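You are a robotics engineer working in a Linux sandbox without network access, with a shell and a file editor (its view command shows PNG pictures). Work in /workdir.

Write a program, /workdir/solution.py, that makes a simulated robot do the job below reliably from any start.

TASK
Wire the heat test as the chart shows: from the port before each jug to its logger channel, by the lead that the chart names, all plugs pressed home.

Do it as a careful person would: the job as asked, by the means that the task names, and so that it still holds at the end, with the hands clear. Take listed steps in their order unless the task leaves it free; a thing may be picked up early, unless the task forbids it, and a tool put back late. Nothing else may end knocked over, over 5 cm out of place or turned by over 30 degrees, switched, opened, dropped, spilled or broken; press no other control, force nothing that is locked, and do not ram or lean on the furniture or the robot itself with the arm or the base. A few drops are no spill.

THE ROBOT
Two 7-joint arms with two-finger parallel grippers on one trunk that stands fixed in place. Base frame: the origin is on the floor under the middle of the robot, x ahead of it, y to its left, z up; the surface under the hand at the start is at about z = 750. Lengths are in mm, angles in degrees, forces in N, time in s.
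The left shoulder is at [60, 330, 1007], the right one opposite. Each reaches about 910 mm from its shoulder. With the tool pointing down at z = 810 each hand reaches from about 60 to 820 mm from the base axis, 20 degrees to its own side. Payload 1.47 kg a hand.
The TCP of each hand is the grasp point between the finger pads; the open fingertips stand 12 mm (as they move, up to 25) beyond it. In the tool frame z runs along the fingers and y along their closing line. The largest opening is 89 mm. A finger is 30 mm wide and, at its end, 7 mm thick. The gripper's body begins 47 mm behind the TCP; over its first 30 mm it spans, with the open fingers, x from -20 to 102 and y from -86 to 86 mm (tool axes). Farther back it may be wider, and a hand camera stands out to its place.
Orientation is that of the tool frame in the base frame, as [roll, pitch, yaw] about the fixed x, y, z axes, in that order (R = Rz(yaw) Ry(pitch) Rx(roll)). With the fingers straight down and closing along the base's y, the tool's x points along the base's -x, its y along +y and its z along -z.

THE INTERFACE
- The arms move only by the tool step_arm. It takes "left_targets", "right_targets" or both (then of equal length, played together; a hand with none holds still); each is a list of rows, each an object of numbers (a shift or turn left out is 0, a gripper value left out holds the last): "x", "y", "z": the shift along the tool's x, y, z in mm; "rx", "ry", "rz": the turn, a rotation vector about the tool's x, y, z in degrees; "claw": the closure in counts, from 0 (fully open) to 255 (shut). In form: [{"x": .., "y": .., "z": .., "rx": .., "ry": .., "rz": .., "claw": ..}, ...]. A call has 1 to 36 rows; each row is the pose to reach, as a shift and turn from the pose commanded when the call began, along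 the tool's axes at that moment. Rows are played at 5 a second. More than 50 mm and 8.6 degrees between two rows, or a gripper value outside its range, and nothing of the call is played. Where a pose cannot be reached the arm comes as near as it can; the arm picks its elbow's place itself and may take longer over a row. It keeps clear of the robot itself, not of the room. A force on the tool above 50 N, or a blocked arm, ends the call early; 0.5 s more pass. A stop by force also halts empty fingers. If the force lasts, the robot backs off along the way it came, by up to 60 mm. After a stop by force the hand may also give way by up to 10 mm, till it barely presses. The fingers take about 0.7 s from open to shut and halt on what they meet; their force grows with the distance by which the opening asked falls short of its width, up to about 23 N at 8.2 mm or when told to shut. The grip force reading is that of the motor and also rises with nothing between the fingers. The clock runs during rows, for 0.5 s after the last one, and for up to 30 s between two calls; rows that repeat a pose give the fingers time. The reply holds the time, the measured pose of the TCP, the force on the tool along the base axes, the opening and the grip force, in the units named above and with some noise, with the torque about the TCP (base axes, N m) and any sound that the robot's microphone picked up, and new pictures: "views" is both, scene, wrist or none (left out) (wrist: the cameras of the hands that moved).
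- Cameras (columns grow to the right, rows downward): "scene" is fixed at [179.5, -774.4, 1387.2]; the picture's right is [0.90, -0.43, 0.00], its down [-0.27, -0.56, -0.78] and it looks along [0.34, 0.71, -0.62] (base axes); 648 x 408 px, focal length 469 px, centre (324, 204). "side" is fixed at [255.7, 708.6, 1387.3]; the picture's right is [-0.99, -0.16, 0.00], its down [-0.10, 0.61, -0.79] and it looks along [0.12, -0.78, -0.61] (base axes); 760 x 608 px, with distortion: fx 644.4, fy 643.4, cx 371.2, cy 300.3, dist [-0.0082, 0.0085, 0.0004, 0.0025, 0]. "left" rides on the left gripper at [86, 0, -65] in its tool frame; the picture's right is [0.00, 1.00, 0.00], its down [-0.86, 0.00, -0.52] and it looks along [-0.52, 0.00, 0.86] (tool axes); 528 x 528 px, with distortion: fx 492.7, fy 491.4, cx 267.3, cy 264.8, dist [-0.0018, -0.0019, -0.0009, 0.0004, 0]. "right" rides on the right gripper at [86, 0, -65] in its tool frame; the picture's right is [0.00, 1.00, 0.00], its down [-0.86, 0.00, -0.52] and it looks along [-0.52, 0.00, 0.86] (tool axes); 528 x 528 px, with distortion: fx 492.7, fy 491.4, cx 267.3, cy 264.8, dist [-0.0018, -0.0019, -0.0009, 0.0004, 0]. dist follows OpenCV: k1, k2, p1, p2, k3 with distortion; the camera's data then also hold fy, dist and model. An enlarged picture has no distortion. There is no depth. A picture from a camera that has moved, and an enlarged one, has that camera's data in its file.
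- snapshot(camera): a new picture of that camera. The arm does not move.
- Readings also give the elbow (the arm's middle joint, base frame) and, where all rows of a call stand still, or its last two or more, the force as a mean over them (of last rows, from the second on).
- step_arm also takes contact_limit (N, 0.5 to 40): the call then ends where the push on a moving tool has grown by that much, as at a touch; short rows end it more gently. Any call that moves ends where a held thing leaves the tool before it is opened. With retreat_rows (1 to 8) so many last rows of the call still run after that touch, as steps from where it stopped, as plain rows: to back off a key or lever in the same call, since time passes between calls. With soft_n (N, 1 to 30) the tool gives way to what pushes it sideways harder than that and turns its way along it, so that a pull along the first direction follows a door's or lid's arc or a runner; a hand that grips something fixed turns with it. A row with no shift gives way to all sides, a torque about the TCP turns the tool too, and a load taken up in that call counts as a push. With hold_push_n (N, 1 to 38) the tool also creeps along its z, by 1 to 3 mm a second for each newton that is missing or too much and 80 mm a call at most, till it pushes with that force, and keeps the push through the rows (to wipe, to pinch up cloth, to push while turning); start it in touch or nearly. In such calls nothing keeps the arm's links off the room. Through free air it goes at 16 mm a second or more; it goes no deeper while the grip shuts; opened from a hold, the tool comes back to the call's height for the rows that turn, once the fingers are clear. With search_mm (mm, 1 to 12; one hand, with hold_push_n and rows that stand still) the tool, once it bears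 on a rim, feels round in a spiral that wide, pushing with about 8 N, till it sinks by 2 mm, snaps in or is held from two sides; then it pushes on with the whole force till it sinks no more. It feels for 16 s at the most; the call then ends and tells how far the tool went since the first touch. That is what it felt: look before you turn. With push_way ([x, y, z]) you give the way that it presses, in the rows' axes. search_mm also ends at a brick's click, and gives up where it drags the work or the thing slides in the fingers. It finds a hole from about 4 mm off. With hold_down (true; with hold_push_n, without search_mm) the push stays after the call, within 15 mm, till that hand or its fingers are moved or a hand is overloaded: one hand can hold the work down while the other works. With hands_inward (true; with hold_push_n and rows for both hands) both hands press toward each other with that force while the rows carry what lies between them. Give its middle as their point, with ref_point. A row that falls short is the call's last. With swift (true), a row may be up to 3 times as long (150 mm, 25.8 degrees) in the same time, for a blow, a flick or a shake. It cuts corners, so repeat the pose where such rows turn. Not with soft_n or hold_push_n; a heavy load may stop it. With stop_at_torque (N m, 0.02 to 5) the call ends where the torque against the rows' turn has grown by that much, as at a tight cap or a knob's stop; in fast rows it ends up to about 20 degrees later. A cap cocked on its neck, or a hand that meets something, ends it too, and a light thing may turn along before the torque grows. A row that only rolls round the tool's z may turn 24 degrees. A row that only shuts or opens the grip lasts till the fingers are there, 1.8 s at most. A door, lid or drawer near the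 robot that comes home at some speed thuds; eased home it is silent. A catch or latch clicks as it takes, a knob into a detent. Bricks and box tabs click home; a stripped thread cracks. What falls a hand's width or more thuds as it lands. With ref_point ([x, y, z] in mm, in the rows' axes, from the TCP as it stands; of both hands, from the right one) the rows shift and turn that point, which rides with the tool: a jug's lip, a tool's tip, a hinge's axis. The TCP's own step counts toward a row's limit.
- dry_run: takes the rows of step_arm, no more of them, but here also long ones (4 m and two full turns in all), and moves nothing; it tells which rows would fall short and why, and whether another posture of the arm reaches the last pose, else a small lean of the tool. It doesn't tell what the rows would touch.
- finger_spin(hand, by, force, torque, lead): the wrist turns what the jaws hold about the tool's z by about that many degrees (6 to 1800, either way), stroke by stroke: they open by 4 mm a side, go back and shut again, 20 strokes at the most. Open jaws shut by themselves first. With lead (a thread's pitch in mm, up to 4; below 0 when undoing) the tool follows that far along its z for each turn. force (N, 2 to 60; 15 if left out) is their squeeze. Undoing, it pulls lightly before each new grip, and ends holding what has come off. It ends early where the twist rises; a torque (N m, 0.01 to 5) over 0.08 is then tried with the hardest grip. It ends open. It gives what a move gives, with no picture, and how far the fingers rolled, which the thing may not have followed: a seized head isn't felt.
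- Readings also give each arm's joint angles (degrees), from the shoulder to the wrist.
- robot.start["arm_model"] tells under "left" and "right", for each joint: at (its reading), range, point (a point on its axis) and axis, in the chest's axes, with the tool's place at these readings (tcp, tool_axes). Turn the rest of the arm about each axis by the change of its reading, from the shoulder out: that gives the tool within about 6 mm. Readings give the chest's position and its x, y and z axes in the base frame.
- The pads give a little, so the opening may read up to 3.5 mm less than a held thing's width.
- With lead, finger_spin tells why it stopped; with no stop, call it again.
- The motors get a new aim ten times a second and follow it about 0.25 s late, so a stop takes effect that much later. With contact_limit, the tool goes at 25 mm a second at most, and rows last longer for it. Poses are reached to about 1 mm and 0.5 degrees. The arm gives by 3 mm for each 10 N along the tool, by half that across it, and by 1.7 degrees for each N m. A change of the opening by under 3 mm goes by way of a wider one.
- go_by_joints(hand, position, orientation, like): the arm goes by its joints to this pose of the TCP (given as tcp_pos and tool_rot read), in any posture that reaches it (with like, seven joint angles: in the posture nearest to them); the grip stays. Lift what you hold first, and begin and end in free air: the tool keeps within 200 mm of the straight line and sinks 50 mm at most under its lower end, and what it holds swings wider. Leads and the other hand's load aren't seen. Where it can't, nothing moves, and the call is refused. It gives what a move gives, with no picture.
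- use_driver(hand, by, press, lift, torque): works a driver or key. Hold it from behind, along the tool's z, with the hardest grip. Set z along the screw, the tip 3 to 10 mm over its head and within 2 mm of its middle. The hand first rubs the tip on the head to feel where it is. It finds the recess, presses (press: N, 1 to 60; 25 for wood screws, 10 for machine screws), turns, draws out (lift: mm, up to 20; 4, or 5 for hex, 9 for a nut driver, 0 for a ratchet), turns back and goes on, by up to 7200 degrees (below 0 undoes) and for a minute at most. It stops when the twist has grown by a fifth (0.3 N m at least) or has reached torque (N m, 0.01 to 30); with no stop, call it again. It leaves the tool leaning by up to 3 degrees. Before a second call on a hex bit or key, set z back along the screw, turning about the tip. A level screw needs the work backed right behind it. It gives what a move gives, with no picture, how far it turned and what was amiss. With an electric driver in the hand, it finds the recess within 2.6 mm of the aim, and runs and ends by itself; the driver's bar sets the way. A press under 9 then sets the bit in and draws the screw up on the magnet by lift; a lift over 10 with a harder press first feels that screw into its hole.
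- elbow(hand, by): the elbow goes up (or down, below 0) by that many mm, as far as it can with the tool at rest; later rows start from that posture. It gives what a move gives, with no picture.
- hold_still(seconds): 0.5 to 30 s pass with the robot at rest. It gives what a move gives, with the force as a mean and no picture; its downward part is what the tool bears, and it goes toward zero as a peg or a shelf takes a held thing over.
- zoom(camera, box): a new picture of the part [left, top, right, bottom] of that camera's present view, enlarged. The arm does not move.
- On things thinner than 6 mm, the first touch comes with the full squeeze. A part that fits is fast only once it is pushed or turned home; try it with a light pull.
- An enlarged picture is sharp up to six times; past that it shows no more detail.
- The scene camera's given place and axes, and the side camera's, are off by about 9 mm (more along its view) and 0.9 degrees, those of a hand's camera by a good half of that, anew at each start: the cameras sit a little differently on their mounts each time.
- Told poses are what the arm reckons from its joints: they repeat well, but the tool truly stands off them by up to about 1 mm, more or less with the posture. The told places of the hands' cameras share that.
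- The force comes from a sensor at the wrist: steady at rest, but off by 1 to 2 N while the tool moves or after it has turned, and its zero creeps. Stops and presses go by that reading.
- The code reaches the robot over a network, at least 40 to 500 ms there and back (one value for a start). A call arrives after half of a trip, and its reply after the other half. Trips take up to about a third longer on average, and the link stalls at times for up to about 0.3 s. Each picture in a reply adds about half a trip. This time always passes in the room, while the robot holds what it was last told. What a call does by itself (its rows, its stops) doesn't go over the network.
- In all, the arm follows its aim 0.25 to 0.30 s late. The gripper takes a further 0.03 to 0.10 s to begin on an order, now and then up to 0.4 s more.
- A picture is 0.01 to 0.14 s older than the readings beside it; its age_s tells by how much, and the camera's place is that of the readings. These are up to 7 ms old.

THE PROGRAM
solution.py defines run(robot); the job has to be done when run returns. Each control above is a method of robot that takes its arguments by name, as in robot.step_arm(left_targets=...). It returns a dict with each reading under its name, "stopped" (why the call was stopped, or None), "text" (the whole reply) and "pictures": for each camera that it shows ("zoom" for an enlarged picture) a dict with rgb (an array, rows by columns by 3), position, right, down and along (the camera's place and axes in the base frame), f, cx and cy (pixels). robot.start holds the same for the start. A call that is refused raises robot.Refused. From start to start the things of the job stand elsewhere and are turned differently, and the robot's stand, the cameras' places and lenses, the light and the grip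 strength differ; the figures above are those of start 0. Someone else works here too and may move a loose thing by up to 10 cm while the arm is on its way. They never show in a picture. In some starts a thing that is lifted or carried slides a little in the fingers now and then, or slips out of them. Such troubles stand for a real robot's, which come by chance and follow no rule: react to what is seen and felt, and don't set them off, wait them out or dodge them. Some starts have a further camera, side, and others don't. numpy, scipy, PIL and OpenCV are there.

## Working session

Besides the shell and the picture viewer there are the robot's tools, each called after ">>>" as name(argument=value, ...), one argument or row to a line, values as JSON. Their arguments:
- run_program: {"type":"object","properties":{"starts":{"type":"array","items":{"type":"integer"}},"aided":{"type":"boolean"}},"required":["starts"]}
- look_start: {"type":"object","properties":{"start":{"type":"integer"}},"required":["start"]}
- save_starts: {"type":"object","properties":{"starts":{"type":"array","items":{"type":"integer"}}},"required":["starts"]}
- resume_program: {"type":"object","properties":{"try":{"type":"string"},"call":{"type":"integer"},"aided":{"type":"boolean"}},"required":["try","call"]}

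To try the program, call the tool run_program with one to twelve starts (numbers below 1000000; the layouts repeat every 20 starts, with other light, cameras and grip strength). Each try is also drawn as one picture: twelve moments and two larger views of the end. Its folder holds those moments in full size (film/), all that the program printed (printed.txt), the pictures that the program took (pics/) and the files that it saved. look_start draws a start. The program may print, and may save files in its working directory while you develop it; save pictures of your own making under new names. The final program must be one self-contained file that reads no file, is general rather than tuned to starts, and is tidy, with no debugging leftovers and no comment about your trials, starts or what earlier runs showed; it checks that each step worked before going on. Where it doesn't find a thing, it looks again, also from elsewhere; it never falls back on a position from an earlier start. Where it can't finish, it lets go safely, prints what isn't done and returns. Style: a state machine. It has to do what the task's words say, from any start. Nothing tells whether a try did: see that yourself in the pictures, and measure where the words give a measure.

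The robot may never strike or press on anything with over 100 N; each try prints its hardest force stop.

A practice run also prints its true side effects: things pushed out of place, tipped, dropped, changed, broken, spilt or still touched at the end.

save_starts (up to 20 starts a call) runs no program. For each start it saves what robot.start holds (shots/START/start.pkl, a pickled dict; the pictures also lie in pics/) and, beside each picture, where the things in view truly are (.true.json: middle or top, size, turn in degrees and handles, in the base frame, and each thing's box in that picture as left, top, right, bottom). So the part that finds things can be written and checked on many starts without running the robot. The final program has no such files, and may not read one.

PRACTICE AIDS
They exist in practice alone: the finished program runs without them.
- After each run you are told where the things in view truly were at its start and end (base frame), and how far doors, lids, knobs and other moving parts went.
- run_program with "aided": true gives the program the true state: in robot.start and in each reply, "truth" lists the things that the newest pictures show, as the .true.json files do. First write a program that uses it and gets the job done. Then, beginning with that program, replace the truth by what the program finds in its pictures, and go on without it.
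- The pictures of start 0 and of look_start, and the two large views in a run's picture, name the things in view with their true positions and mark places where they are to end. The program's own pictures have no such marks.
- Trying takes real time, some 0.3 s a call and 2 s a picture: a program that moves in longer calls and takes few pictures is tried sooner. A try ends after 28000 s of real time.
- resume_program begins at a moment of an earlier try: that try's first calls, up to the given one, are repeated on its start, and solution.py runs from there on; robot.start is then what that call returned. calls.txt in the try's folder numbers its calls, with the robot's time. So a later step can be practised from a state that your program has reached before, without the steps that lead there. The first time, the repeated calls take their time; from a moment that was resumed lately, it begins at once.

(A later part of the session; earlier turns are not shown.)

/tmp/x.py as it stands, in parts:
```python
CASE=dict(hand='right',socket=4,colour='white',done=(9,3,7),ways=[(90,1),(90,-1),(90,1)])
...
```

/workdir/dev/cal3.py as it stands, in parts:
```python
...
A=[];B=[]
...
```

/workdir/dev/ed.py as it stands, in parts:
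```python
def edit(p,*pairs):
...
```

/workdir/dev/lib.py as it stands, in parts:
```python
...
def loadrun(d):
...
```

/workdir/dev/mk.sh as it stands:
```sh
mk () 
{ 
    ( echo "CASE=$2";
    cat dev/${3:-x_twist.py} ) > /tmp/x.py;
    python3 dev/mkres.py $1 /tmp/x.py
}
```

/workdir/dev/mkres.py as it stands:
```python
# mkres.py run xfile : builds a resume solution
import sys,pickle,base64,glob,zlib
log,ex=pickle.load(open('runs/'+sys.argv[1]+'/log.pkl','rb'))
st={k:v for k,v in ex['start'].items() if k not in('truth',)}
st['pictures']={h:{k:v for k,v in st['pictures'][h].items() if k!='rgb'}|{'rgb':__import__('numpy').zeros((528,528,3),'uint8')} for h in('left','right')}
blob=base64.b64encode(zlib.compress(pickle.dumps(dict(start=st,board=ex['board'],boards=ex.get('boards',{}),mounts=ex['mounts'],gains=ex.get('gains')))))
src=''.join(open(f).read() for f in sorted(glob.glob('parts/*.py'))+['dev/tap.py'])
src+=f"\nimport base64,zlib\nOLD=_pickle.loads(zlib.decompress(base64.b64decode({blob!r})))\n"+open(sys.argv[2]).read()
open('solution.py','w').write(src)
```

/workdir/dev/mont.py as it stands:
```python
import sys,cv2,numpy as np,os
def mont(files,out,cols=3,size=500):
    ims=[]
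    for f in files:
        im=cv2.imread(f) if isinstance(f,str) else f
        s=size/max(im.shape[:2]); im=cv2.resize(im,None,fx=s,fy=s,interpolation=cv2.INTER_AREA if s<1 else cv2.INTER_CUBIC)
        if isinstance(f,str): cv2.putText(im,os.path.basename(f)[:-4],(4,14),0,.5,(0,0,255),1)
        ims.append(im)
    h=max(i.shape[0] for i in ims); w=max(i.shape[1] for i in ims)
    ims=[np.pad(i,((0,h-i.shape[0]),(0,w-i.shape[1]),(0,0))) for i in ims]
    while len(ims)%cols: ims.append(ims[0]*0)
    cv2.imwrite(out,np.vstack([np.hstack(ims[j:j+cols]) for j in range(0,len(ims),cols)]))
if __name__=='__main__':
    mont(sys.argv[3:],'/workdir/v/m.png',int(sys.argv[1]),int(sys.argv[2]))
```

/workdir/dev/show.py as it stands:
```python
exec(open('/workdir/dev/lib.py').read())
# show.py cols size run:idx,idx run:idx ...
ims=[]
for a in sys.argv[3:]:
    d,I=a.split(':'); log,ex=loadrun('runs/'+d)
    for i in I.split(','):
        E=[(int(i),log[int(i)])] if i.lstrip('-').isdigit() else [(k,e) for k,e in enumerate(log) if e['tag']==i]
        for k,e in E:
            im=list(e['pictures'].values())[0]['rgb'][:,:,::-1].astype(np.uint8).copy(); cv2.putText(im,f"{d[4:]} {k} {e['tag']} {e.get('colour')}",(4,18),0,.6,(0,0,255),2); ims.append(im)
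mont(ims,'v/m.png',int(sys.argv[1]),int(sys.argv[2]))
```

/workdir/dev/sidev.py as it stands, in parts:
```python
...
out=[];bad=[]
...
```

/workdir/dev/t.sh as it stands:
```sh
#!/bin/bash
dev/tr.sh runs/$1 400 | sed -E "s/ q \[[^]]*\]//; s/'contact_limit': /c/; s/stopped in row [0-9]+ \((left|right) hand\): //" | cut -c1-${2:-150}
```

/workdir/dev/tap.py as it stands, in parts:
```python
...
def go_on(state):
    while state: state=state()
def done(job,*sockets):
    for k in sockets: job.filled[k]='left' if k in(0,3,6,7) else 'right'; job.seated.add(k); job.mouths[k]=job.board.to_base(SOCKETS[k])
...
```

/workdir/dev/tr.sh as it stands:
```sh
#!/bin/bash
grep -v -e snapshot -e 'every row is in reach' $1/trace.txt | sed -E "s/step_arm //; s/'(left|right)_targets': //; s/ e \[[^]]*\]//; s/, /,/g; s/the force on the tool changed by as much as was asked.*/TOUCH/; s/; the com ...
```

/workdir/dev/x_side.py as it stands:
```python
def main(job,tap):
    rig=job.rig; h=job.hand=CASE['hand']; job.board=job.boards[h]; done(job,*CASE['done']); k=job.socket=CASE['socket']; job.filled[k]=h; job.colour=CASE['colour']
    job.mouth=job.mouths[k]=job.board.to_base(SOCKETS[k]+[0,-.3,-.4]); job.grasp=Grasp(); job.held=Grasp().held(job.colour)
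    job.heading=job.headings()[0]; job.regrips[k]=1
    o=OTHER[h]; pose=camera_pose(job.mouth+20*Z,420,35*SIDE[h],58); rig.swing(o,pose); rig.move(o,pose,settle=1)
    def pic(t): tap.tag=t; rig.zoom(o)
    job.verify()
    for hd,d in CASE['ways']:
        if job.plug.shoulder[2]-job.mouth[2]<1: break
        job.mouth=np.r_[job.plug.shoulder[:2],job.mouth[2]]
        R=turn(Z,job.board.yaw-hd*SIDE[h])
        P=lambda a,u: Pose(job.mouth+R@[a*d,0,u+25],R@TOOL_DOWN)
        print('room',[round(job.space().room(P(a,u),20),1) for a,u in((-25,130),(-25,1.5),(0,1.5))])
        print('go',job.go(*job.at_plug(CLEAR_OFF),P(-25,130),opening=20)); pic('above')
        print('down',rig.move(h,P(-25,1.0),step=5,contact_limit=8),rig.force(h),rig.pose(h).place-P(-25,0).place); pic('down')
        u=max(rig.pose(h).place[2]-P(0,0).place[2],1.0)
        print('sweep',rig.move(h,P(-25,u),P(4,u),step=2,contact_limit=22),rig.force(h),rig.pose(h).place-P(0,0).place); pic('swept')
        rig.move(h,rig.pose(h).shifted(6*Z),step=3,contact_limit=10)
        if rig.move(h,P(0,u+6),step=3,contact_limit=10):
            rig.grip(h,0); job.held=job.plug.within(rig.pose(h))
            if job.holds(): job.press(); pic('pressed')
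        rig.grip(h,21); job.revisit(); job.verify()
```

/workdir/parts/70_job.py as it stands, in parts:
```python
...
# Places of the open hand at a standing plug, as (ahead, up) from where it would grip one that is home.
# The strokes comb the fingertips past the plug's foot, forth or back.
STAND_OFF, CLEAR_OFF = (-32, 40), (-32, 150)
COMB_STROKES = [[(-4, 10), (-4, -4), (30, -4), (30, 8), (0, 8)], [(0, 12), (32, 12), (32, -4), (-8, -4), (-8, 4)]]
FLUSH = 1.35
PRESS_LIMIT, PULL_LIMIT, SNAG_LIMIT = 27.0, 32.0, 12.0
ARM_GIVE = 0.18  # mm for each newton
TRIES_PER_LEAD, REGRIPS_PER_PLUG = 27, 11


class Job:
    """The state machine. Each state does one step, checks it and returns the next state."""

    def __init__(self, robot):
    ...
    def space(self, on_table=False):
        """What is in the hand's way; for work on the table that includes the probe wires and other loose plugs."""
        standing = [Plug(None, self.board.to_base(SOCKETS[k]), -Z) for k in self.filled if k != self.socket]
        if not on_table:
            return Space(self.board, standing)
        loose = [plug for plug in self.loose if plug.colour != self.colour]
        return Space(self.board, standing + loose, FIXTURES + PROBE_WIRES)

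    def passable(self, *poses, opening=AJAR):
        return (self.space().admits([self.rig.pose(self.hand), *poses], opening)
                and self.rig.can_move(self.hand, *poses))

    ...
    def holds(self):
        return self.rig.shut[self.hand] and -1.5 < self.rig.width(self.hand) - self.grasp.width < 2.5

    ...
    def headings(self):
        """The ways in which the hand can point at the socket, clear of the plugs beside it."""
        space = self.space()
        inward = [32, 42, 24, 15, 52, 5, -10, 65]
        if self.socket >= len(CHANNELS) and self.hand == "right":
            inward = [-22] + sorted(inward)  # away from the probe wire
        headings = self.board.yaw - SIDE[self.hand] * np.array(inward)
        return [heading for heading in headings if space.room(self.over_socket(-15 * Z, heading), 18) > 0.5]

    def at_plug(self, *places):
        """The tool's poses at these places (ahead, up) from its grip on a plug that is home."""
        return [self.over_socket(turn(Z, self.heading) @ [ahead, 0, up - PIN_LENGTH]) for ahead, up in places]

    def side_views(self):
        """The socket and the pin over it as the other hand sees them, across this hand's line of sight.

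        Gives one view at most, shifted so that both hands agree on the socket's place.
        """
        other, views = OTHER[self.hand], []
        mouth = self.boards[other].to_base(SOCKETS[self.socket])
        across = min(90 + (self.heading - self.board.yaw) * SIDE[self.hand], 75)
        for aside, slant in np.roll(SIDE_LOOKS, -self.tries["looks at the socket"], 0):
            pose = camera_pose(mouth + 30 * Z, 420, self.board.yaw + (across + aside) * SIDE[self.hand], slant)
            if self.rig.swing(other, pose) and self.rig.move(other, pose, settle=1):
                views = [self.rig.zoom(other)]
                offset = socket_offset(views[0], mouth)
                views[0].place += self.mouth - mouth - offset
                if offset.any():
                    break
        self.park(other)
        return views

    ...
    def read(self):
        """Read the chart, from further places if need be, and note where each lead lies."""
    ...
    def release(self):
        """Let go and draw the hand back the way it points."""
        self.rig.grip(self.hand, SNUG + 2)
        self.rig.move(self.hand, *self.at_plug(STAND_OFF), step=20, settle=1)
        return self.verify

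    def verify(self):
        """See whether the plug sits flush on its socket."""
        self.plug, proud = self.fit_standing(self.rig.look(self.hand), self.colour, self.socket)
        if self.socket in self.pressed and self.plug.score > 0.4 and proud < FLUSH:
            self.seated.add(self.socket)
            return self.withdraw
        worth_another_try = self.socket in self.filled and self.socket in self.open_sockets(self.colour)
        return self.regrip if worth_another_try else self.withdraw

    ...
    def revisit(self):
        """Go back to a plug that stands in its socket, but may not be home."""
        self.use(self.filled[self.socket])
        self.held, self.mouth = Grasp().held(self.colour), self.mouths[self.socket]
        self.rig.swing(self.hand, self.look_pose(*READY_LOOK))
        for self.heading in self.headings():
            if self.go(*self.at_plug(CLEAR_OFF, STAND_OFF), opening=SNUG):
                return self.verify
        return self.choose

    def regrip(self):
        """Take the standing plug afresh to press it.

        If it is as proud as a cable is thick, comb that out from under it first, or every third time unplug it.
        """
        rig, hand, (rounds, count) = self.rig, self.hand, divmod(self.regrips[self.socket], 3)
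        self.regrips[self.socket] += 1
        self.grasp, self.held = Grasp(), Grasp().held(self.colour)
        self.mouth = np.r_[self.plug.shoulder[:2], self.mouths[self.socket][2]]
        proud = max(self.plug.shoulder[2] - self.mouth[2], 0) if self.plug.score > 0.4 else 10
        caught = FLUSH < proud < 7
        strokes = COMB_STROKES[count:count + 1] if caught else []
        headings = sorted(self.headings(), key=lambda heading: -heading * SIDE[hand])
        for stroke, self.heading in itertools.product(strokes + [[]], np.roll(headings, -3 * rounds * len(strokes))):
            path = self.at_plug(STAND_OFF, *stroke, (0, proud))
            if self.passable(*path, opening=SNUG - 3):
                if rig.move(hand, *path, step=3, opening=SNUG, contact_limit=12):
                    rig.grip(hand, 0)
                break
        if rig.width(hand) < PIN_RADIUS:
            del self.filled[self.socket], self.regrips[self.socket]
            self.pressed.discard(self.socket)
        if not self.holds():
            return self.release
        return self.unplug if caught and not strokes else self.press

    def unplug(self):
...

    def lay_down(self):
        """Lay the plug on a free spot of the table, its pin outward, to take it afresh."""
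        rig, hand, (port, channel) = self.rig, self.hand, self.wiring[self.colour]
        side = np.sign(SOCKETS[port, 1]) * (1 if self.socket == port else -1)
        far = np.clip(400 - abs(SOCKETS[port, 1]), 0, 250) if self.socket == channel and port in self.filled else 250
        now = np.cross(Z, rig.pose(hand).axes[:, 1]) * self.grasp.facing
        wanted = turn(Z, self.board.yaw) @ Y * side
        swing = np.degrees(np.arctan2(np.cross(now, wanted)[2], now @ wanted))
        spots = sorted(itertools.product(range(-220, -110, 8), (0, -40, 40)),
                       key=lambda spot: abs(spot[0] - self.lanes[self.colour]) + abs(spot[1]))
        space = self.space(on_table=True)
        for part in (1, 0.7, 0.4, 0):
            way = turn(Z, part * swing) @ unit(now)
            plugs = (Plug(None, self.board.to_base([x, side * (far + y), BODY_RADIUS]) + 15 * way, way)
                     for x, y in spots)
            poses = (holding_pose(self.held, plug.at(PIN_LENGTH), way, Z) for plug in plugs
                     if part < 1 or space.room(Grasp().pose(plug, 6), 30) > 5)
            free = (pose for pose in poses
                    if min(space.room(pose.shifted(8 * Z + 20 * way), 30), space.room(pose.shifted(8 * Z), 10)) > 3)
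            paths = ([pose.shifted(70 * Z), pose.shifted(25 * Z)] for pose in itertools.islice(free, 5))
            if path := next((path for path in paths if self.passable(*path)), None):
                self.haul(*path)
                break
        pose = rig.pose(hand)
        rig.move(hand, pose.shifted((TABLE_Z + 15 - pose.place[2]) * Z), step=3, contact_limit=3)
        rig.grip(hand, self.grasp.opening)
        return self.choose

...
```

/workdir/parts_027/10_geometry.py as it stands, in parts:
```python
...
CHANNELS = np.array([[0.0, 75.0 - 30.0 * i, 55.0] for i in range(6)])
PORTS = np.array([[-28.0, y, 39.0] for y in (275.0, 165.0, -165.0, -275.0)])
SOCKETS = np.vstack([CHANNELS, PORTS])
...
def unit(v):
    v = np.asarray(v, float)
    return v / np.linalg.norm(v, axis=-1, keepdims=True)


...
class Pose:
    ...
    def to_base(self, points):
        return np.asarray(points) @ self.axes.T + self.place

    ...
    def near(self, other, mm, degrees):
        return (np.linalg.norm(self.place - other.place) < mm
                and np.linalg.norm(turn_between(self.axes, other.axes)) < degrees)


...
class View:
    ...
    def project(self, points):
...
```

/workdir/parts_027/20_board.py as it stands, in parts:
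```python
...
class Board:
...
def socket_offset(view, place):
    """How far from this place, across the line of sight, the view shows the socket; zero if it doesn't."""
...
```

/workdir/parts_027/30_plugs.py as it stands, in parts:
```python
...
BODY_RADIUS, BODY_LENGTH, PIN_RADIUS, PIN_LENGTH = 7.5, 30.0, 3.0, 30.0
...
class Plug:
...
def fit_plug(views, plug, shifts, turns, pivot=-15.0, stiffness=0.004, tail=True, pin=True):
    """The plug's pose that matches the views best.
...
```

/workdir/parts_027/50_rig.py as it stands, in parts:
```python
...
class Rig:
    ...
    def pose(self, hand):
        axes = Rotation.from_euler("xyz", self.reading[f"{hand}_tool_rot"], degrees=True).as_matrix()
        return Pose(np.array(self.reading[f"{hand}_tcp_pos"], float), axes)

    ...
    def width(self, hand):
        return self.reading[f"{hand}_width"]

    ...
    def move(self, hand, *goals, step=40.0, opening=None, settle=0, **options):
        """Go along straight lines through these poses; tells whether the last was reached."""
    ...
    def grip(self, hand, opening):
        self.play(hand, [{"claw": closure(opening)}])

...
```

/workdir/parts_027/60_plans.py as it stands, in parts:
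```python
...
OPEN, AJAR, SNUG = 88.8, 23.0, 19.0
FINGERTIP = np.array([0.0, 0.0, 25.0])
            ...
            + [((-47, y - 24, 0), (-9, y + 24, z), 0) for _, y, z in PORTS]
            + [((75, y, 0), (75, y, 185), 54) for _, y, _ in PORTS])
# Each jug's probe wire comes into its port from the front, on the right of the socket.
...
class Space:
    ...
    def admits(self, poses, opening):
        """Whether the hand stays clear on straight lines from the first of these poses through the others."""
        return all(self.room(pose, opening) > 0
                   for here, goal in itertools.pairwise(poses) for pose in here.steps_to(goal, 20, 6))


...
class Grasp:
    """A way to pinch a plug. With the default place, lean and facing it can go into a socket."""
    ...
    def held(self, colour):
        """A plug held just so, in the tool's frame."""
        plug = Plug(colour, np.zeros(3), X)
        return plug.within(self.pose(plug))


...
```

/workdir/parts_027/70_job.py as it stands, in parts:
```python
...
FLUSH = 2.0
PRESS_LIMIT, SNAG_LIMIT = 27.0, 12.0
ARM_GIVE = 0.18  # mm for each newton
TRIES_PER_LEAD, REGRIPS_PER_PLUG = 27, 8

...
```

View /workdir/v/m.png

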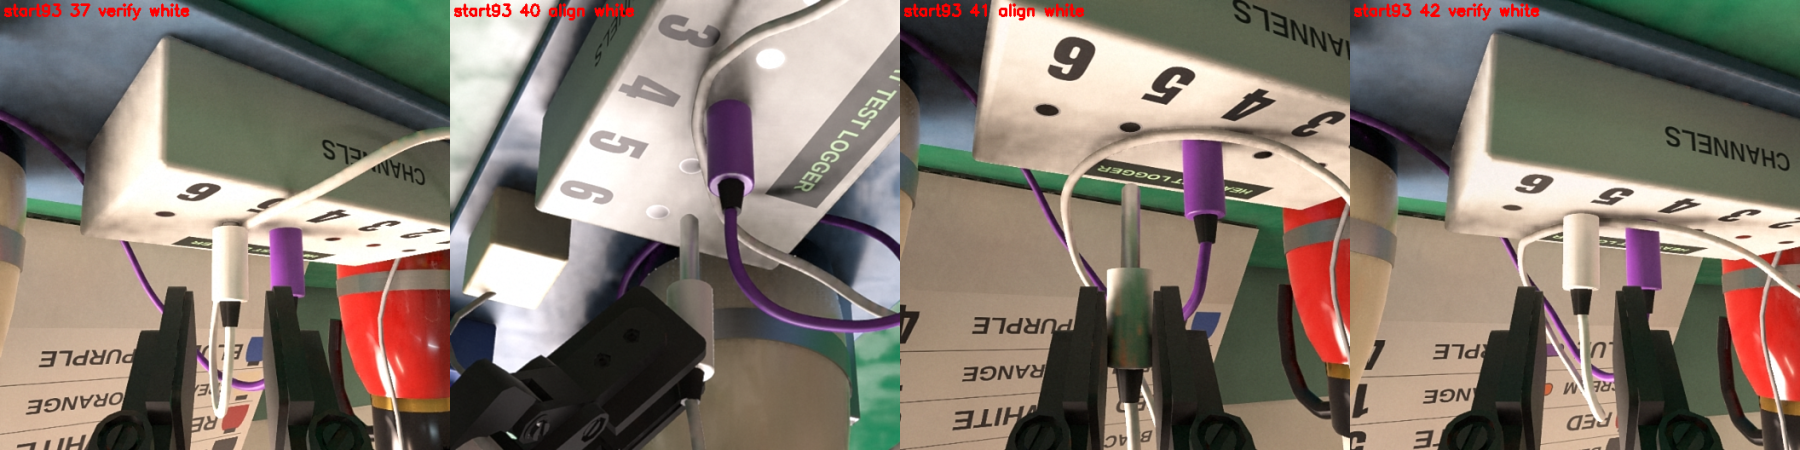

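>>> resume_program(
  try="031_start93",
  call=238,
)

```text
start 93: the program ran to its end; ended at 667 s after 86 calls; force stops 0; side effects: none; picture: runs/034_start93/film.png
truly, at the start (base frame, mm): yellow lead middle [346.0, 74.0, 753.0]; yellow plug middle [346.0, 359.0, 757.0], turned 0.0 degrees; yellow plug middle [342.0, -211.0, 757.0], turned 179.0 degrees; white lead middle [387.0, 11.0, 753.0]; white plug middle [381.0, 296.0, 757.0], turned 1.0 degrees; white plug middle [388.0, -274.0, 757.0], turned -180.0 degrees; orange lead middle [422.0, 73.0, 753.0]; orange plug middle [416.0, 358.0, 757.0], turned 1.0 degrees; orange plug middle [424.0, -212.0, 757.0], turned -180.0 degrees; purple lead middle [475.0, 48.0, 753.0]; purple plug middle [481.0, 333.0, 757.0], turned -1.0 degrees; purple plug middle [465.0, -237.0, 757.0], turned 178.0 degrees
truly, at the end (base frame, mm): yellow lead middle [346.0, 74.0, 753.0]; yellow plug middle [346.0, 359.0, 757.0], turned 0.0 degrees; yellow plug middle [342.0, -211.0, 757.0], turned 179.0 degrees; white lead middle [617.0, 54.0, 833.0]; white plug middle [539.0, 195.0, 793.0], turned -24.0 degrees; white plug middle [567.0, -15.0, 809.0], turned 164.0 degrees; orange lead middle [422.0, 73.0, 753.0]; orange plug middle [416.0, 358.0, 757.0], turned 1.0 degrees; orange plug middle [424.0, -212.0, 758.0], turned 180.0 degrees; purple lead middle [604.0, -97.0, 800.0]; purple plug middle [567.0, 15.0, 809.0], turned -44.0 degrees; purple plug middle [539.0, -245.0, 793.0], turned 149.0 degrees; wiring chart middle [911.0, 49.0, 926.0], turned -97.0 degrees
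room [np.float64(38.7), np.float64(0.0), np.float64(0.8)]
go True
down True [-0.1 -0.1 -0.2] [0.  0.3 0.4]
sweep True [ 2.  -0.6 -0.1] [0.3 3.9 1.7]
room [np.float64(53.9), np.float64(1.1), np.float64(1.0)]
go True
down False [ 2.1 -0.7  2.1] [ 2.  -1.1 29.9]
sweep True [1.8 2.3 1. ] [-2.7 -1.7 29.4]
room [np.float64(38.9), np.float64(-0.4), np.float64(0.5)]
go True
down True [0.1 0.2 0.3] [-0.1  0.6  0.6]
sweep True [ 0.2 -0.5 -0.4] [0.3 3.5 1.2]
verify press revisit verify revisit verify press revisit verify | t 666.7 calls 85 pics 15 {'snap': 1} 4.3/1.06 1.1/0.96 1.2/0.93 1.2/0.95
```

```bash
cd /workdir && cat > dev/flush.py <<'E'
exec(open('/workdir/dev/lib.py').read())
d=sys.argv[1]; log,ex=loadrun(d); out=[]
B={h:Board(*b) for h,b in ex['boards'].items()}
for i,e in enumerate(log):
    if e['tag']=='align' and 'zoom' not in e['pictures']:
        nom=B[e['hand']].to_base(SOCKETS[e['socket']]); off=socket_offset(e['view'],nom); mouth=nom+off; av=e['view']
    if e['tag']=='verify':
        v=e['view']; r=[]
        ray=unit((mouth-v.place)*[1,1,0])
        for sh in (np.diag([.7,.7,10]),[np.cross(Z,ray)*.7,10*Z]):
            p=fit_plug([v],Plug(e['colour'],mouth+3*Z,-Z),sh,[.3*X],pin=False); r+=[p.shoulder[2]-mouth[2],(p.shoulder-mouth)@ray]
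        p=fit_plug([v],p,[np.cross(Z,ray)*.5,1.5*Z],[.3*ray],pin=False,tail=False,stiffness=0.0005); r+=[p.shoulder[2]-mouth[2],off[2]]
        print(d[5:],i,e['colour'],e['socket'],*np.round(r,2))
E
ls -d runs/027_* runs/031_* | xargs -P2 -n1 python3 dev/flush.py > /tmp/flush.txt; python3 - <<'E'
import numpy as np
R=[l.split() for l in open('/tmp/flush.txt')]; A=np.array([r[4:] for r in R],float); g=A[:,0]<1.25
print(len(A),g.sum()); print('good mean',A[g].mean(0).round(2),'sd',A[g].std(0).round(2),'max',A[g].max(0)); print('bad mean',A[~g].mean(0).round(2),'sd',A[~g].std(0).round(2),'min',np.sort(A[~g],0)[:4])
print('nominal ref sd',(A[g,4]+A[g,5]).std(),'half',(A[g,4]+.5*A[g,5]).std())
for k in '93748061':
    m=g&np.array([r[3]==k for r in R]); print(k,A[m].mean(0).round(2),A[m].std(0).round(2))
E
```

```text
214 171
good mean [-0.1  -0.24 -0.21 -0.   -0.14 -0.36] sd [0.47 0.51 0.43 0.02 0.45 0.55] max [1.09 1.53 1.03 0.11 0.94 1.58]
bad mean [ 3.14 -0.3   3.05 -0.    3.11 -0.19] sd [0.69 0.5  0.65 0.02 0.63 0.48] min [[ 1.34 -1.23  1.26 -0.09  1.24 -0.73]
 [ 1.83 -0.93  1.7  -0.04  2.32 -0.73]
 [ 2.41 -0.92  2.33 -0.03  2.46 -0.73]
 [ 2.42 -0.89  2.44 -0.03  2.46 -0.69]]
nominal ref sd 0.6473670422654456 half 0.4833929342053346
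9 [-0.45 -0.02 -0.53 -0.01 -0.62 -0.22] [0.4  0.6  0.28 0.01 0.46 0.65]
3 [-0.1  -0.03 -0.16 -0.01 -0.16 -0.47] [0.41 0.47 0.32 0.01 0.35 0.42]
7 [-0.2  -0.44 -0.41 -0.   -0.21 -0.45] [0.39 0.42 0.22 0.02 0.31 0.46]
4 [ 0.11 -0.58 -0.01 -0.01 -0.04 -0.25] [0.29 0.3  0.38 0.02 0.26 0.67]
8 [-0.29 -0.21 -0.39 -0.   -0.31 -0.24] [0.36 0.46 0.31 0.01 0.28 0.59]
0 [-0.29  0.04 -0.28  0.01 -0.15 -0.46] [0.55 0.61 0.56 0.03 0.51 0.43]
6 [ 0.27 -0.53  0.04 -0.    0.25 -0.48] [0.46 0.31 0.43 0.01 0.36 0.5 ]
1 [ 0.21 -0.18  0.16  0.    0.18 -0.25] [0.3  0.4  0.28 0.02 0.3  0.54]
```

```bash
cd /workdir && sed -i 's/^        rig.grip(h,21); job.revisit(); job.verify()/        rig.grip(h,21)\n        for n in range(4): print(rig.move(h,rig.pose(h).shifted(35*Z),contact_limit=12)); rig.move(o,rig.pose(o).shifted(35*Z)); pic("up")\n        job.revisit(); job.verify()/' dev/x_side.py && . dev/mk.sh; mk 031_start91 "dict(hand='right',socket=1,colour='yellow',done=(9,3,7,4,8,0,6),ways=[(90,1),(90,-1)])" x_side.py
```

```text
(no output)
```

>>> resume_program(
  try="031_start91",
  call=389,
)

```text
start 91: the program ran to its end; ended at 835 s after 86 calls; force stops 0; side effects: none; picture: runs/035_start91/film.png
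truly, at the start (base frame, mm): yellow lead middle [430.0, 53.0, 753.0]; yellow plug middle [440.0, 337.0, 757.0], turned 179.0 degrees; yellow plug middle [427.0, -232.0, 757.0], turned 7.0 degrees; white lead middle [413.0, -54.0, 753.0]; white plug middle [427.0, 228.0, 757.0], turned 0.0 degrees; white plug middle [387.0, -336.0, 757.0], turned 175.0 degrees; orange lead middle [468.0, -37.0, 753.0]; orange plug middle [470.0, 248.0, 757.0], turned 0.0 degrees; orange plug middle [461.0, -322.0, 757.0], turned 179.0 degrees; purple lead middle [524.0, -9.0, 753.0]; purple plug middle [527.0, 276.0, 757.0], turned -1.0 degrees; purple plug middle [516.0, -294.0, 757.0], turned 178.0 degrees
truly, at the end (base frame, mm): yellow lead middle [568.0, 91.0, 802.0]; yellow plug middle [589.0, 255.0, 793.0], turned 138.0 degrees; yellow plug middle [617.0, 25.0, 809.0], turned 44.0 degrees; white lead middle [574.0, 5.0, 812.0]; white plug middle [589.0, 145.0, 793.0], turned -25.0 degrees; white plug middle [617.0, -65.0, 809.0], turned -174.0 degrees; orange lead middle [578.0, -35.0, 807.0]; orange plug middle [617.0, 55.0, 811.0], turned -37.0 degrees; orange plug middle [589.0, -185.0, 793.0], turned 150.0 degrees; purple lead middle [657.0, -153.0, 816.0]; purple plug middle [617.0, -35.0, 809.0], turned -17.0 degrees; purple plug middle [589.0, -295.0, 793.0], turned 149.0 degrees; wiring chart middle [944.0, -73.0, 926.0], turned -89.0 degrees
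room [np.float64(73.3), np.float64(1.1), np.float64(1.1)]
go True
down True [ 0.2  0.1 -0.4] [-0.  -0.   1.1]
sweep False [ 0.5 -8.7  1.2] [ 2.6 -2.9  1.7]
False
True
True
True
room [np.float64(38.4), np.float64(1.1), np.float64(1.1)]
go True
down True [ 0.5 -0.5  8.6] [0.4 0.4 5. ]
sweep True [0.  3.6 5.7] [-2.1  0.3  2.7]
False
True
True
True
verify press revisit verify press revisit verify | t 835.0 calls 85 pics 19 {'snap': 1} 3.1/1.16 4.3/0.85 0.7/1.03
```

```bash
cd /workdir && python3 dev/show.py 5 380 "035_start91:2,3,4,5,6,7,9,11,12,13,14,15,16,17,18" && dev/t.sh 035_start91 170 | grep -v "right {4} t" | grep -v "left\|fit"; grep TOUCH runs/035_start91/trace.txt | sed 's/.*TOUCH/TOUCH/'
```

```text
== verify yellow right 1 
5 right {15} t 710.4 [615.3,-0.1,959.6] [179.9,-0.1,-89.7] F [0.1,0.1,-0.1] w 20.8 
7 right {22,c8} t 715.9 [615.3,0.6,850.6] [179.9,0.0,-89.8] F [0.0,-0.1,0.0] w 20.8 
8 right {4,c8} t 717.5 [615.6,0.0,830.9] [-179.6,0.0,-89.7] F [0.2,0.1,-0.4] w 20.8 
10 right {16,c22} t 722.4 [618.1,22.1,831.5] [179.8,-0.6,-90.0] F [0.5,-8.7,1.2] w 20.4 
12 right {2,c10} t 724.0 [615.9,27.7,835.6] [179.7,-0.2,-89.7] F [0.6,-2.1,-1.7] w 19.9 
13 right {1,c10} t 725.1 [615.4,26.6,838.9] [-179.8,0.6,-89.7] F [1.4,-0.3,-1.2] w 19.9 
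14 right {1} t 726.5 [616.1,26.4,838.6] [-179.6,0.6,-89.7] F [3.4,0.6,0.0] w 14.7 
== press yellow right 1 
33 right {1} t 755.6 [615.5,26.0,838.0] [-178.6,1.1,-89.6] F [0.7,-0.2,-0.1] w 20.8 
34 right {1,c12} t 757.8 [612.4,23.5,854.5] [-179.7,0.3,-89.7] F [2.5,0.3,-3.2] w 21.2 
37 right {1,c12} t 761.3 [611.7,23.4,890.4] [-179.7,0.3,-89.7] F [0.1,-0.2,-0.2] w 20.8 
40 right {1,c12} t 764.8 [611.3,23.6,925.6] [-179.7,0.3,-89.6] F [-0.4,-0.1,0.4] w 20.8 
43 right {1,c12} t 768.4 [611.3,23.7,960.4] [-179.7,0.3,-89.7] F [-0.1,0.1,-0.1] w 20.8 
== revisit yellow right 1 
46 right {2,c12.0} t 774.2 [612.2,22.7,1029.5] [-179.8,0.3,-89.7] F [0.1,0.1,0.0] w 20.8 
47 go_by_joints right {} t 776.6 [407.6,-147.6,1168.1] [179.8,-1.1,-139.7] F [-0.1,-0.1,0.2] w 20.8 
49 right {12} t 780.9 [573.1,-5.2,878.4] [-179.9,45.0,-147.7] F [-0.2,0.0,0.0] w 18.9 
== verify yellow right 1 
52 right {14} t 785.2 [616.4,50.5,959.5] [179.9,-0.4,-89.8] F [0.5,0.1,-0.1] w 19.9 
54 right {22,c8} t 790.8 [616.2,50.1,852.2] [-179.8,0.2,-89.9] F [2.1,-0.5,3.0] w 19.9 
55 right {4,c8} t 792.4 [616.6,50.4,834.8] [-179.7,0.2,-89.9] F [0.5,-0.5,8.6] w 20.4 
57 right {16,c22} t 796.8 [614.2,25.3,832.5] [179.6,0.1,-89.6] F [0.0,3.6,5.7] w 19.9 
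59 right {2,c10} t 798.5 [615.5,21.4,835.1] [179.6,-0.2,-89.8] F [-0.5,0.4,1.3] w 19.9 
60 right {3,c10} t 799.8 [616.6,24.3,841.1] [-179.9,-0.1,-89.8] F [-1.1,-0.3,0.1] w 19.9 
== press yellow right 1 
68 right {1} t 811.4 [616.6,24.8,836.9] [-179.3,0.1,-89.9] F [-0.4,0.2,0.1] w 20.4 
69 right {1,c12} t 813.7 [615.1,24.2,865.3] [-179.8,0.0,-89.9] F [-0.4,-0.3,-0.3] w 20.4 
72 right {1,c12} t 817.2 [614.3,24.1,899.6] [-179.8,0.0,-89.9] F [0.4,0.1,0.3] w 20.4 
75 right {1,c12} t 820.9 [615.1,24.3,935.3] [-179.8,0.0,-89.9] F [-0.2,0.3,0.2] w 20.4 
78 right {1,c12} t 824.5 [614.4,23.9,969.9] [-179.8,0.0,-89.9] F [0.1,0.0,-0.1] w 20.4 
== revisit yellow right 1 
81 right {2,c12.0} t 829.1 [614.9,25.0,1029.7] [-179.8,0.0,-89.9] F [0.0,0.0,0.0] w 20.4 
82 go_by_joints right {} t 831.6 [407.6,-146.9,1168.7] [179.9,-1.1,-140.0] F [0.1,-0.4,0.2] w 20.4 
84 right {12} t 835.0 [571.9,-4.0,876.7] [-179.7,44.8,-147.5] F [0.1,0.3,0.5] w 18.9 
== verify yellow right 1 
```

View /workdir/v/m.png

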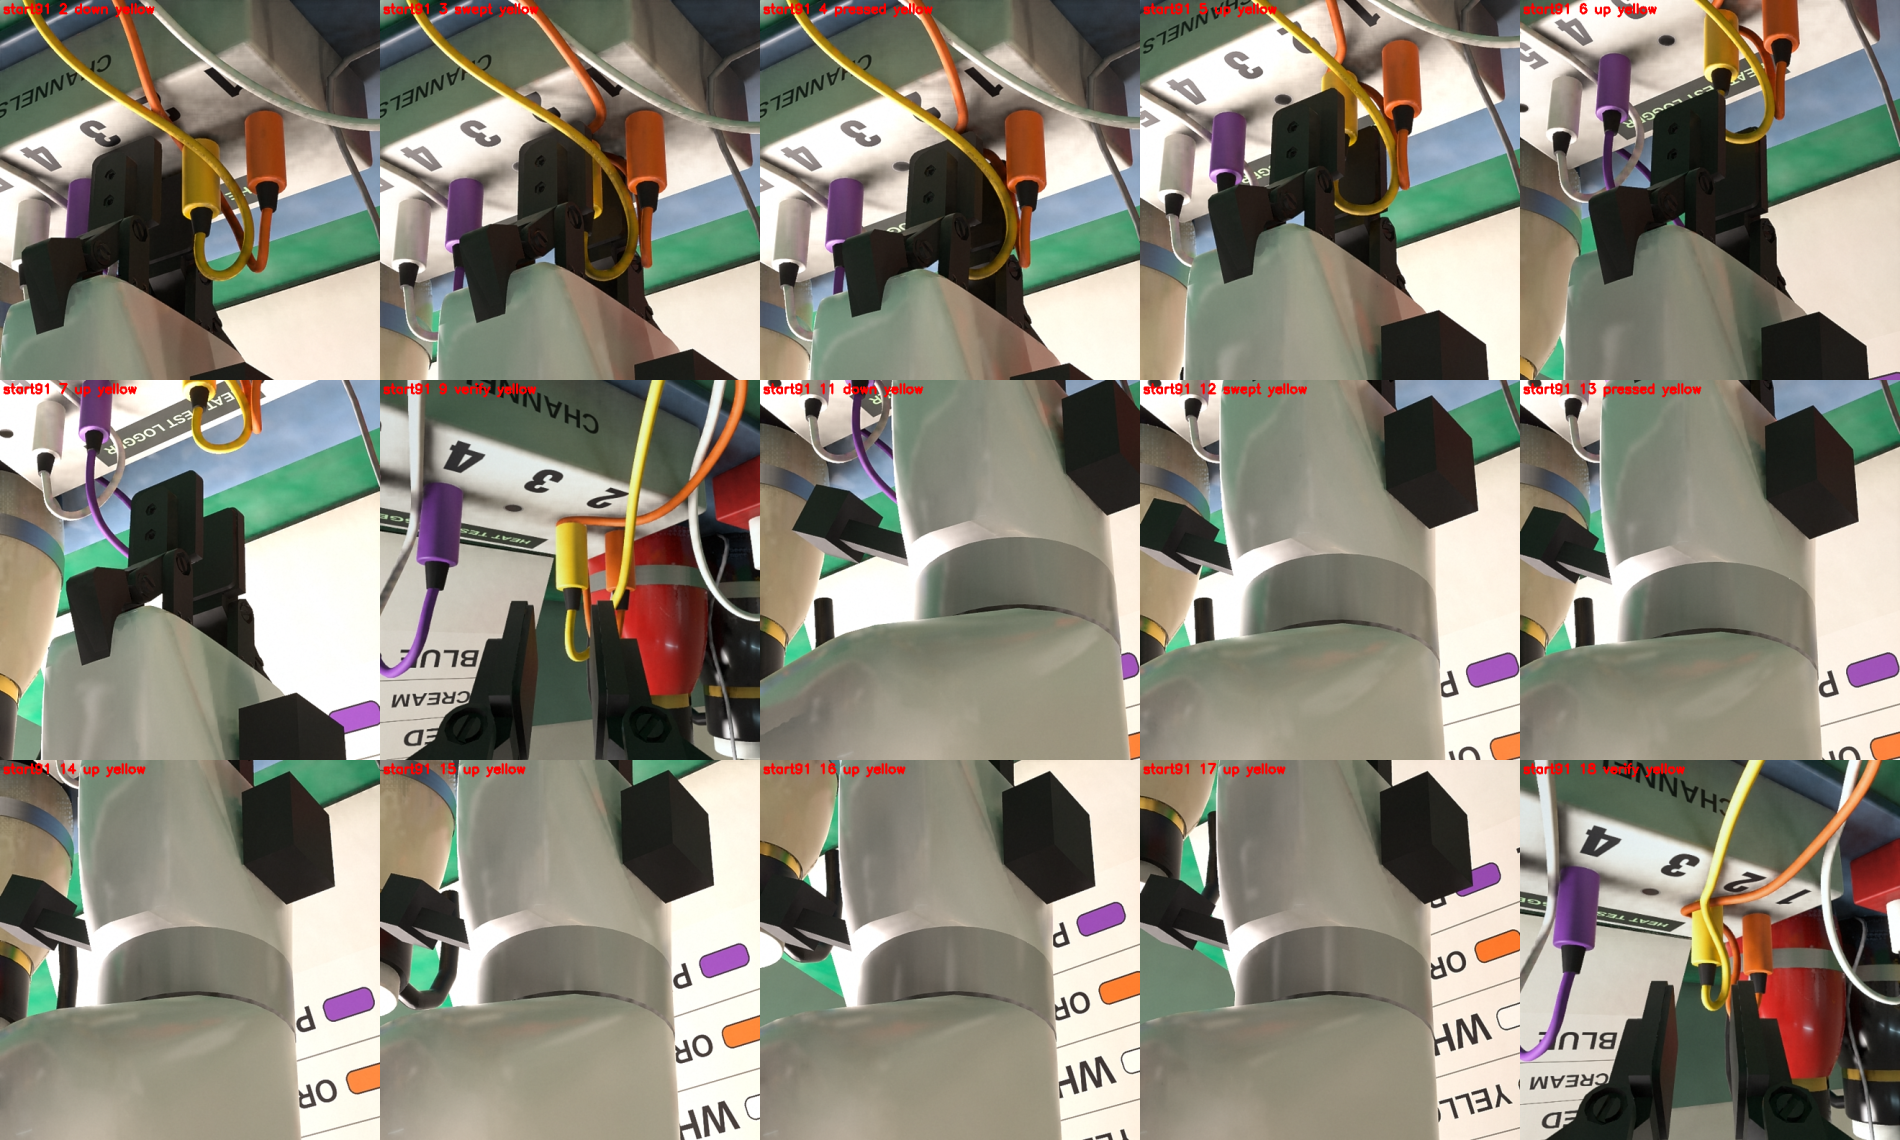

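```bash
cd /workdir && cp -r parts parts_031 && cp parts_027/70_job.py parts/70_job.py && python3 - <<'E'
exec(open('dev/ed.py').read())
edit('parts/70_job.py',
(('''# The strokes comb the fingertips''','''PRESS_LIMIT, SNAG'''),
'''STAND_OFF, CLEAR_OFF = (-32, 40), (-32, 150)
# The ways to take a plug afresh that isn't flush, in turn: a grasp and the places passed before it. All but the
# first comb the fingertips past the plug's foot, to push out a cable caught under it: to either side, forth, back.
UPRIGHT = Grasp(along=-8, lean=89)
REGRIPS = [(Grasp(), [STAND_OFF]),
           (UPRIGHT, [(-18, 125), (-18, -7), (12, -7), (12, 3)]),
           (UPRIGHT, [(33, 125), (33, -7), (2, -7), (2, 3)]),
           (Grasp(), [STAND_OFF, (-4, 10), (-4, -4), (30, -4), (30, 8)]),
           (Grasp(), [STAND_OFF, (0, 12), (32, 12), (32, -4), (-8, -4), (-8, 4)])]
FLUSH = 1.0
'''),
('REGRIPS_PER_PLUG = 27, 8','REGRIPS_PER_PLUG = 27, 16'),
('''        inward = [32, 42, 24, 15, 52, 5, -10, 65]
        if self.socket >= len(CHANNELS) and self.hand == "right":
''','''        inward = [32, 42, 24, 15, 52, 5, -10, 65]
        if self.grasp == UPRIGHT:
            inward = [90, 80]
        elif self.socket >= len(CHANNELS) and self.hand == "right":
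'''),
('''        self.rig.move(self.hand, *self.at_plug(STAND_OFF), step=20, settle=1)
        return self.verify
''','''        self.rig.move(self.hand, *self.at_plug(STAND_OFF), step=20, settle=1)
        return self.revisit if self.grasp == UPRIGHT else self.verify
'''),
('''        """See whether the plug sits flush on its socket."""
''','''        """See whether the plug sits flush on its socket, less strictly the more often it was combed and pressed."""
'''),
('proud < FLUSH:\n','proud < FLUSH + self.regrips[self.socket] / 20:\n'),
('''        self.held, self.mouth = Grasp().held(self.colour), self.mouths[self.socket]
''','''        self.grasp, self.held, self.mouth = Grasp(), Grasp().held(self.colour), self.mouths[self.socket]
'''),
(('''    def regrip(self):''','''    def lay_down'''),
'''    def regrip(self):
        """Take the standing plug afresh. If it is as proud as a cable is thick, comb that out from under it."""
        rig, hand, (rounds, count) = self.rig, self.hand, divmod(self.regrips[self.socket], len(REGRIPS))
        self.regrips[self.socket] += 1
        self.mouth = np.r_[self.plug.shoulder[:2], self.mouths[self.socket][2]]
        proud = max(self.plug.shoulder[2] - self.mouth[2], 0) if self.plug.score > 0.4 else 10
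        for self.grasp, stroke in REGRIPS[count if proud < 7 else 0], REGRIPS[0]:
            self.held = self.grasp.held(self.colour)
            headings = sorted(self.headings(), key=lambda heading: abs(heading - self.board.yaw) % 90)
            for self.heading in np.roll(headings, -2 * rounds):
                *path, goal = self.at_plug(*stroke, (0, proud))
                if self.passable(*path, goal, opening=SNUG - 3):
                    self.comb(path)
                    return self.seize if any(rig.move(hand, goal, step=3, contact_limit=12)
                                             and rig.pose(hand).near(goal, 2.5, 3) for _ in range(3)) else self.release
        return self.release

    def seize(self):
        """Shut the fingers on the standing plug; if they meet nothing, it is no longer in its socket."""
        self.rig.grip(self.hand, 0)
        if self.rig.width(self.hand) < PIN_RADIUS:
            del self.filled[self.socket], self.regrips[self.socket]
            self.pressed.discard(self.socket)
        return self.press if self.holds() else self.release

'''),
('''    def side_views(self):''','''    def comb(self, path):
        """Take the open fingers along a path, each leg from where the last one stopped. That may lift plugs nearby."""
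        rig, hand = self.rig, self.hand
        if not rig.move(hand, path[0], step=20, opening=SNUG, contact_limit=SNAG_LIMIT):
            return
        for here, there in itertools.pairwise(pose.place for pose in path):
            limit = COMB_LIMIT if abs(there[2] - here[2]) < 1 else SNAG_LIMIT
            rig.move(hand, Pose(rig.pose(hand).place + there - here, path[0].axes), step=3, contact_limit=limit)
            self.seated -= {k for k in self.seated if np.linalg.norm(SOCKETS[k] - SOCKETS[self.socket]) < 40}

    def side_views(self):'''),
('PRESS_LIMIT, SNAG_LIMIT = 27.0, 12.0','PRESS_LIMIT, COMB_LIMIT, SNAG_LIMIT = 27.0, 20.0, 12.0'))
E
cat > dev/x_go.py <<'E'
def main(job,tap):
    rig=job.rig; h=job.hand=CASE['hand']; job.board=job.boards[h]; done(job,*CASE['done']); k=job.socket=CASE['socket']; job.filled[k]=h; job.colour=CASE['colour']
    for j in job.filled: job.mouths[j]=job.boards[job.filled[j]].to_base(SOCKETS[j]+[0,0,CASE.get('dz',0)])
    job.pressed|=job.seated; job.mouth=job.mouths[k]; job.grasp=Grasp(); job.held=Grasp().held(job.colour)
    job.heading=job.headings()[0]; job.regrips[k]=CASE.get('count',0)
    job.wiring={c:s for c,s in job.wiring.items() if s[1] in job.filled}
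    go_on(job.verify)
E
python3 - <<'E'
exec(open('/workdir/dev/lib.py').read())
j=Job.__new__(Job); j.board=Board(np.array([500,0,750.]),0.); j.filled={k:0 for k in(0,1,3,4,6,7,8,9)}
for k,h in((0,'left'),(1,'right'),(3,'left'),(4,'right'),(6,'left'),(7,'left'),(8,'right'),(9,'right'),(0,'right'),(1,'left'),(4,'left')):
    j.socket=k; j.hand=h; j.mouth=j.board.to_base(SOCKETS[k]); out=[]
    for j.grasp,st in REGRIPS:
        j.held=j.grasp.held('white'); o=[]
        for j.heading in sorted(j.headings(),key=lambda a:abs(a)%90):
            if j.space().admits(j.at_plug(*st,(0,3)),16): o.append(int(abs(j.heading)))
        out.append(o)
    print(k,h,out)
j.socket=1;j.hand='right';j.mouth=j.board.to_base(SOCKETS[1]);j.held=UPRIGHT.held('white');j.heading=90
for p in j.at_plug((0,0),(-18,-7),(12,-7)): print(p.to_base(FINGERTIP)-j.mouth,Rotation.from_matrix(p.axes).as_euler('xyz',degrees=True))
E
. dev/mk.sh; mk 031_start91 "dict(hand='right',socket=1,colour='yellow',done=(9,3,7,4,8,0,6))" x_go.py
```

```text
0 left [[5, 10, 15, 24, 32, 42, 52], [], [], [5, 10, 15], [5, 10, 15]]
1 right [[5, 10, 15, 24, 32, 42, 65], [90, 80], [90], [5, 10, 15], [5, 10, 15]]
3 left [[5, 10, 15, 24, 32, 42, 65], [90, 80], [90], [5, 10, 15], [5, 10, 15]]
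4 right [[5, 10, 15, 24, 32, 42, 52, 65], [80], [], [5, 10, 15], [5, 10, 15]]
6 left [[5, 10, 15, 24, 32, 42, 52, 65], [], [], [5, 10, 15, 24, 32, 42, 52, 65], [5, 10, 15, 24, 32, 42, 52, 65]]
7 left [[5, 10, 15, 24, 32, 42, 52, 65], [], [], [5, 10, 15, 24, 32, 42, 52, 65], [5, 10, 15, 24, 32, 42, 52, 65]]
8 right [[5, 10, 15, 22, 24, 32, 42, 52, 65], [], [], [5, 10, 15, 22, 24, 32, 42, 52, 65], [5, 10, 15, 22, 24, 32, 42, 52, 65]]
9 right [[5, 10, 15, 22, 24, 32, 42, 52, 65], [], [], [5, 10, 15, 22, 24, 32, 42, 52, 65], [5, 10, 15, 22, 24, 32, 42, 52, 65]]
0 right [[5, 10, 15, 24], [], [], [5, 10, 15], [5, 10]]
1 left [[5, 10, 15, 24], [], [], [5, 10, 15], [5, 10]]
4 left [[5, 10, 15, 24], [90], [90], [5, 10, 15], [5, 10]]
[ 0.  -7.5  8. ] [180.   1. -90.]
[  0.  -25.5   1. ] [180.   1. -90.]
[0.  4.5 1. ] [180.   1. -90.]
```

```bash
cd /workdir && grep -h -i -m3 -A12 jug shots/0/pics/*.true.json | tr -d ' \n' | cut -c1-600; echo; python3 - <<'E'
exec(open('/workdir/dev/lib.py').read())
log,ex=loadrun('runs/031_start113'); B={h:Board(*b) for h,b in ex['boards'].items()}; ims=[]
for e in [log[0],log[1],log[6]]:
    v=e['view']; im=cv2.resize(v.rgb[:,:,::-1].astype(np.uint8),None,fx=2,fy=2,interpolation=cv2.INTER_CUBIC)
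    for y in PORTS[:,1]:
        c=B[e['hand']].to_base([75,y,0]); s=unit(np.cross(Z,c-v.place))
        for z in (40,80,110,140,160,180,210):
            for r,col in((54,(0,0,255)),(44,(0,255,255)),(0,(0,255,0))):
                for k in(1,-1): u=v.project(c+z*Z+k*r*s)*2; cv2.circle(im,(int(u[0]),int(u[1])),3,col,-1)
    ims.append(im[::-1,::-1].copy())
mont(ims,'v/m.png',3,620)
E
```

```text
(no output)
```

View /workdir/v/m.png

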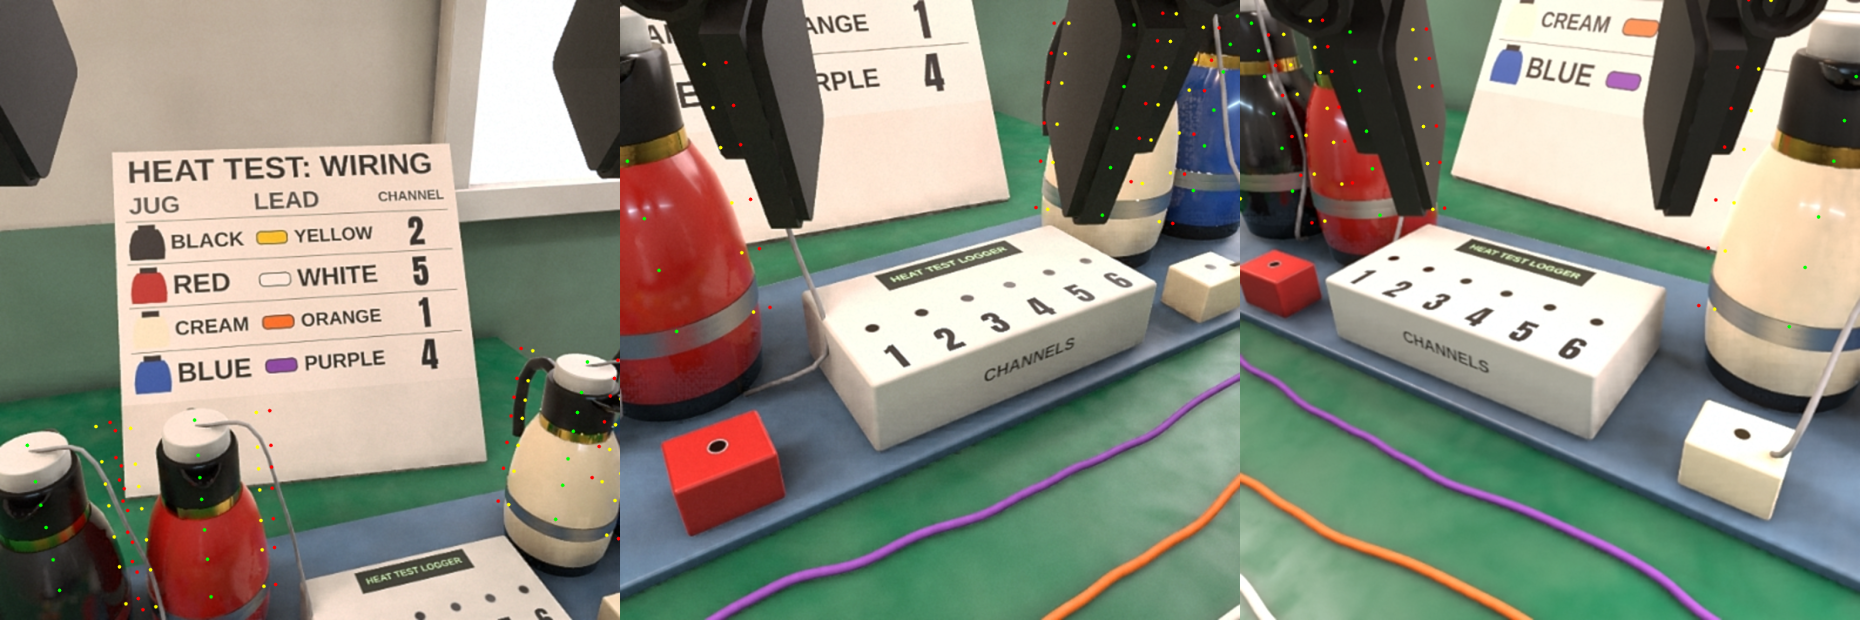

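```bash
cd /workdir && python3 - <<'E'
exec(open('dev/ed.py').read())
edit('parts/60_plans.py',('[((75, y, 0), (75, y, 185), 54) for _, y, _ in PORTS])','[((75, y, 0), (75, y, top), radius) for _, y, _ in PORTS for top, radius in ((100, 54), (190, 48))])'))
E
. dev/mk.sh; mk 031_start91 "dict(hand='right',socket=1,colour='yellow',done=(9,3,7,4,8,0,6))" x_go.py
```

```text
(no output)
```

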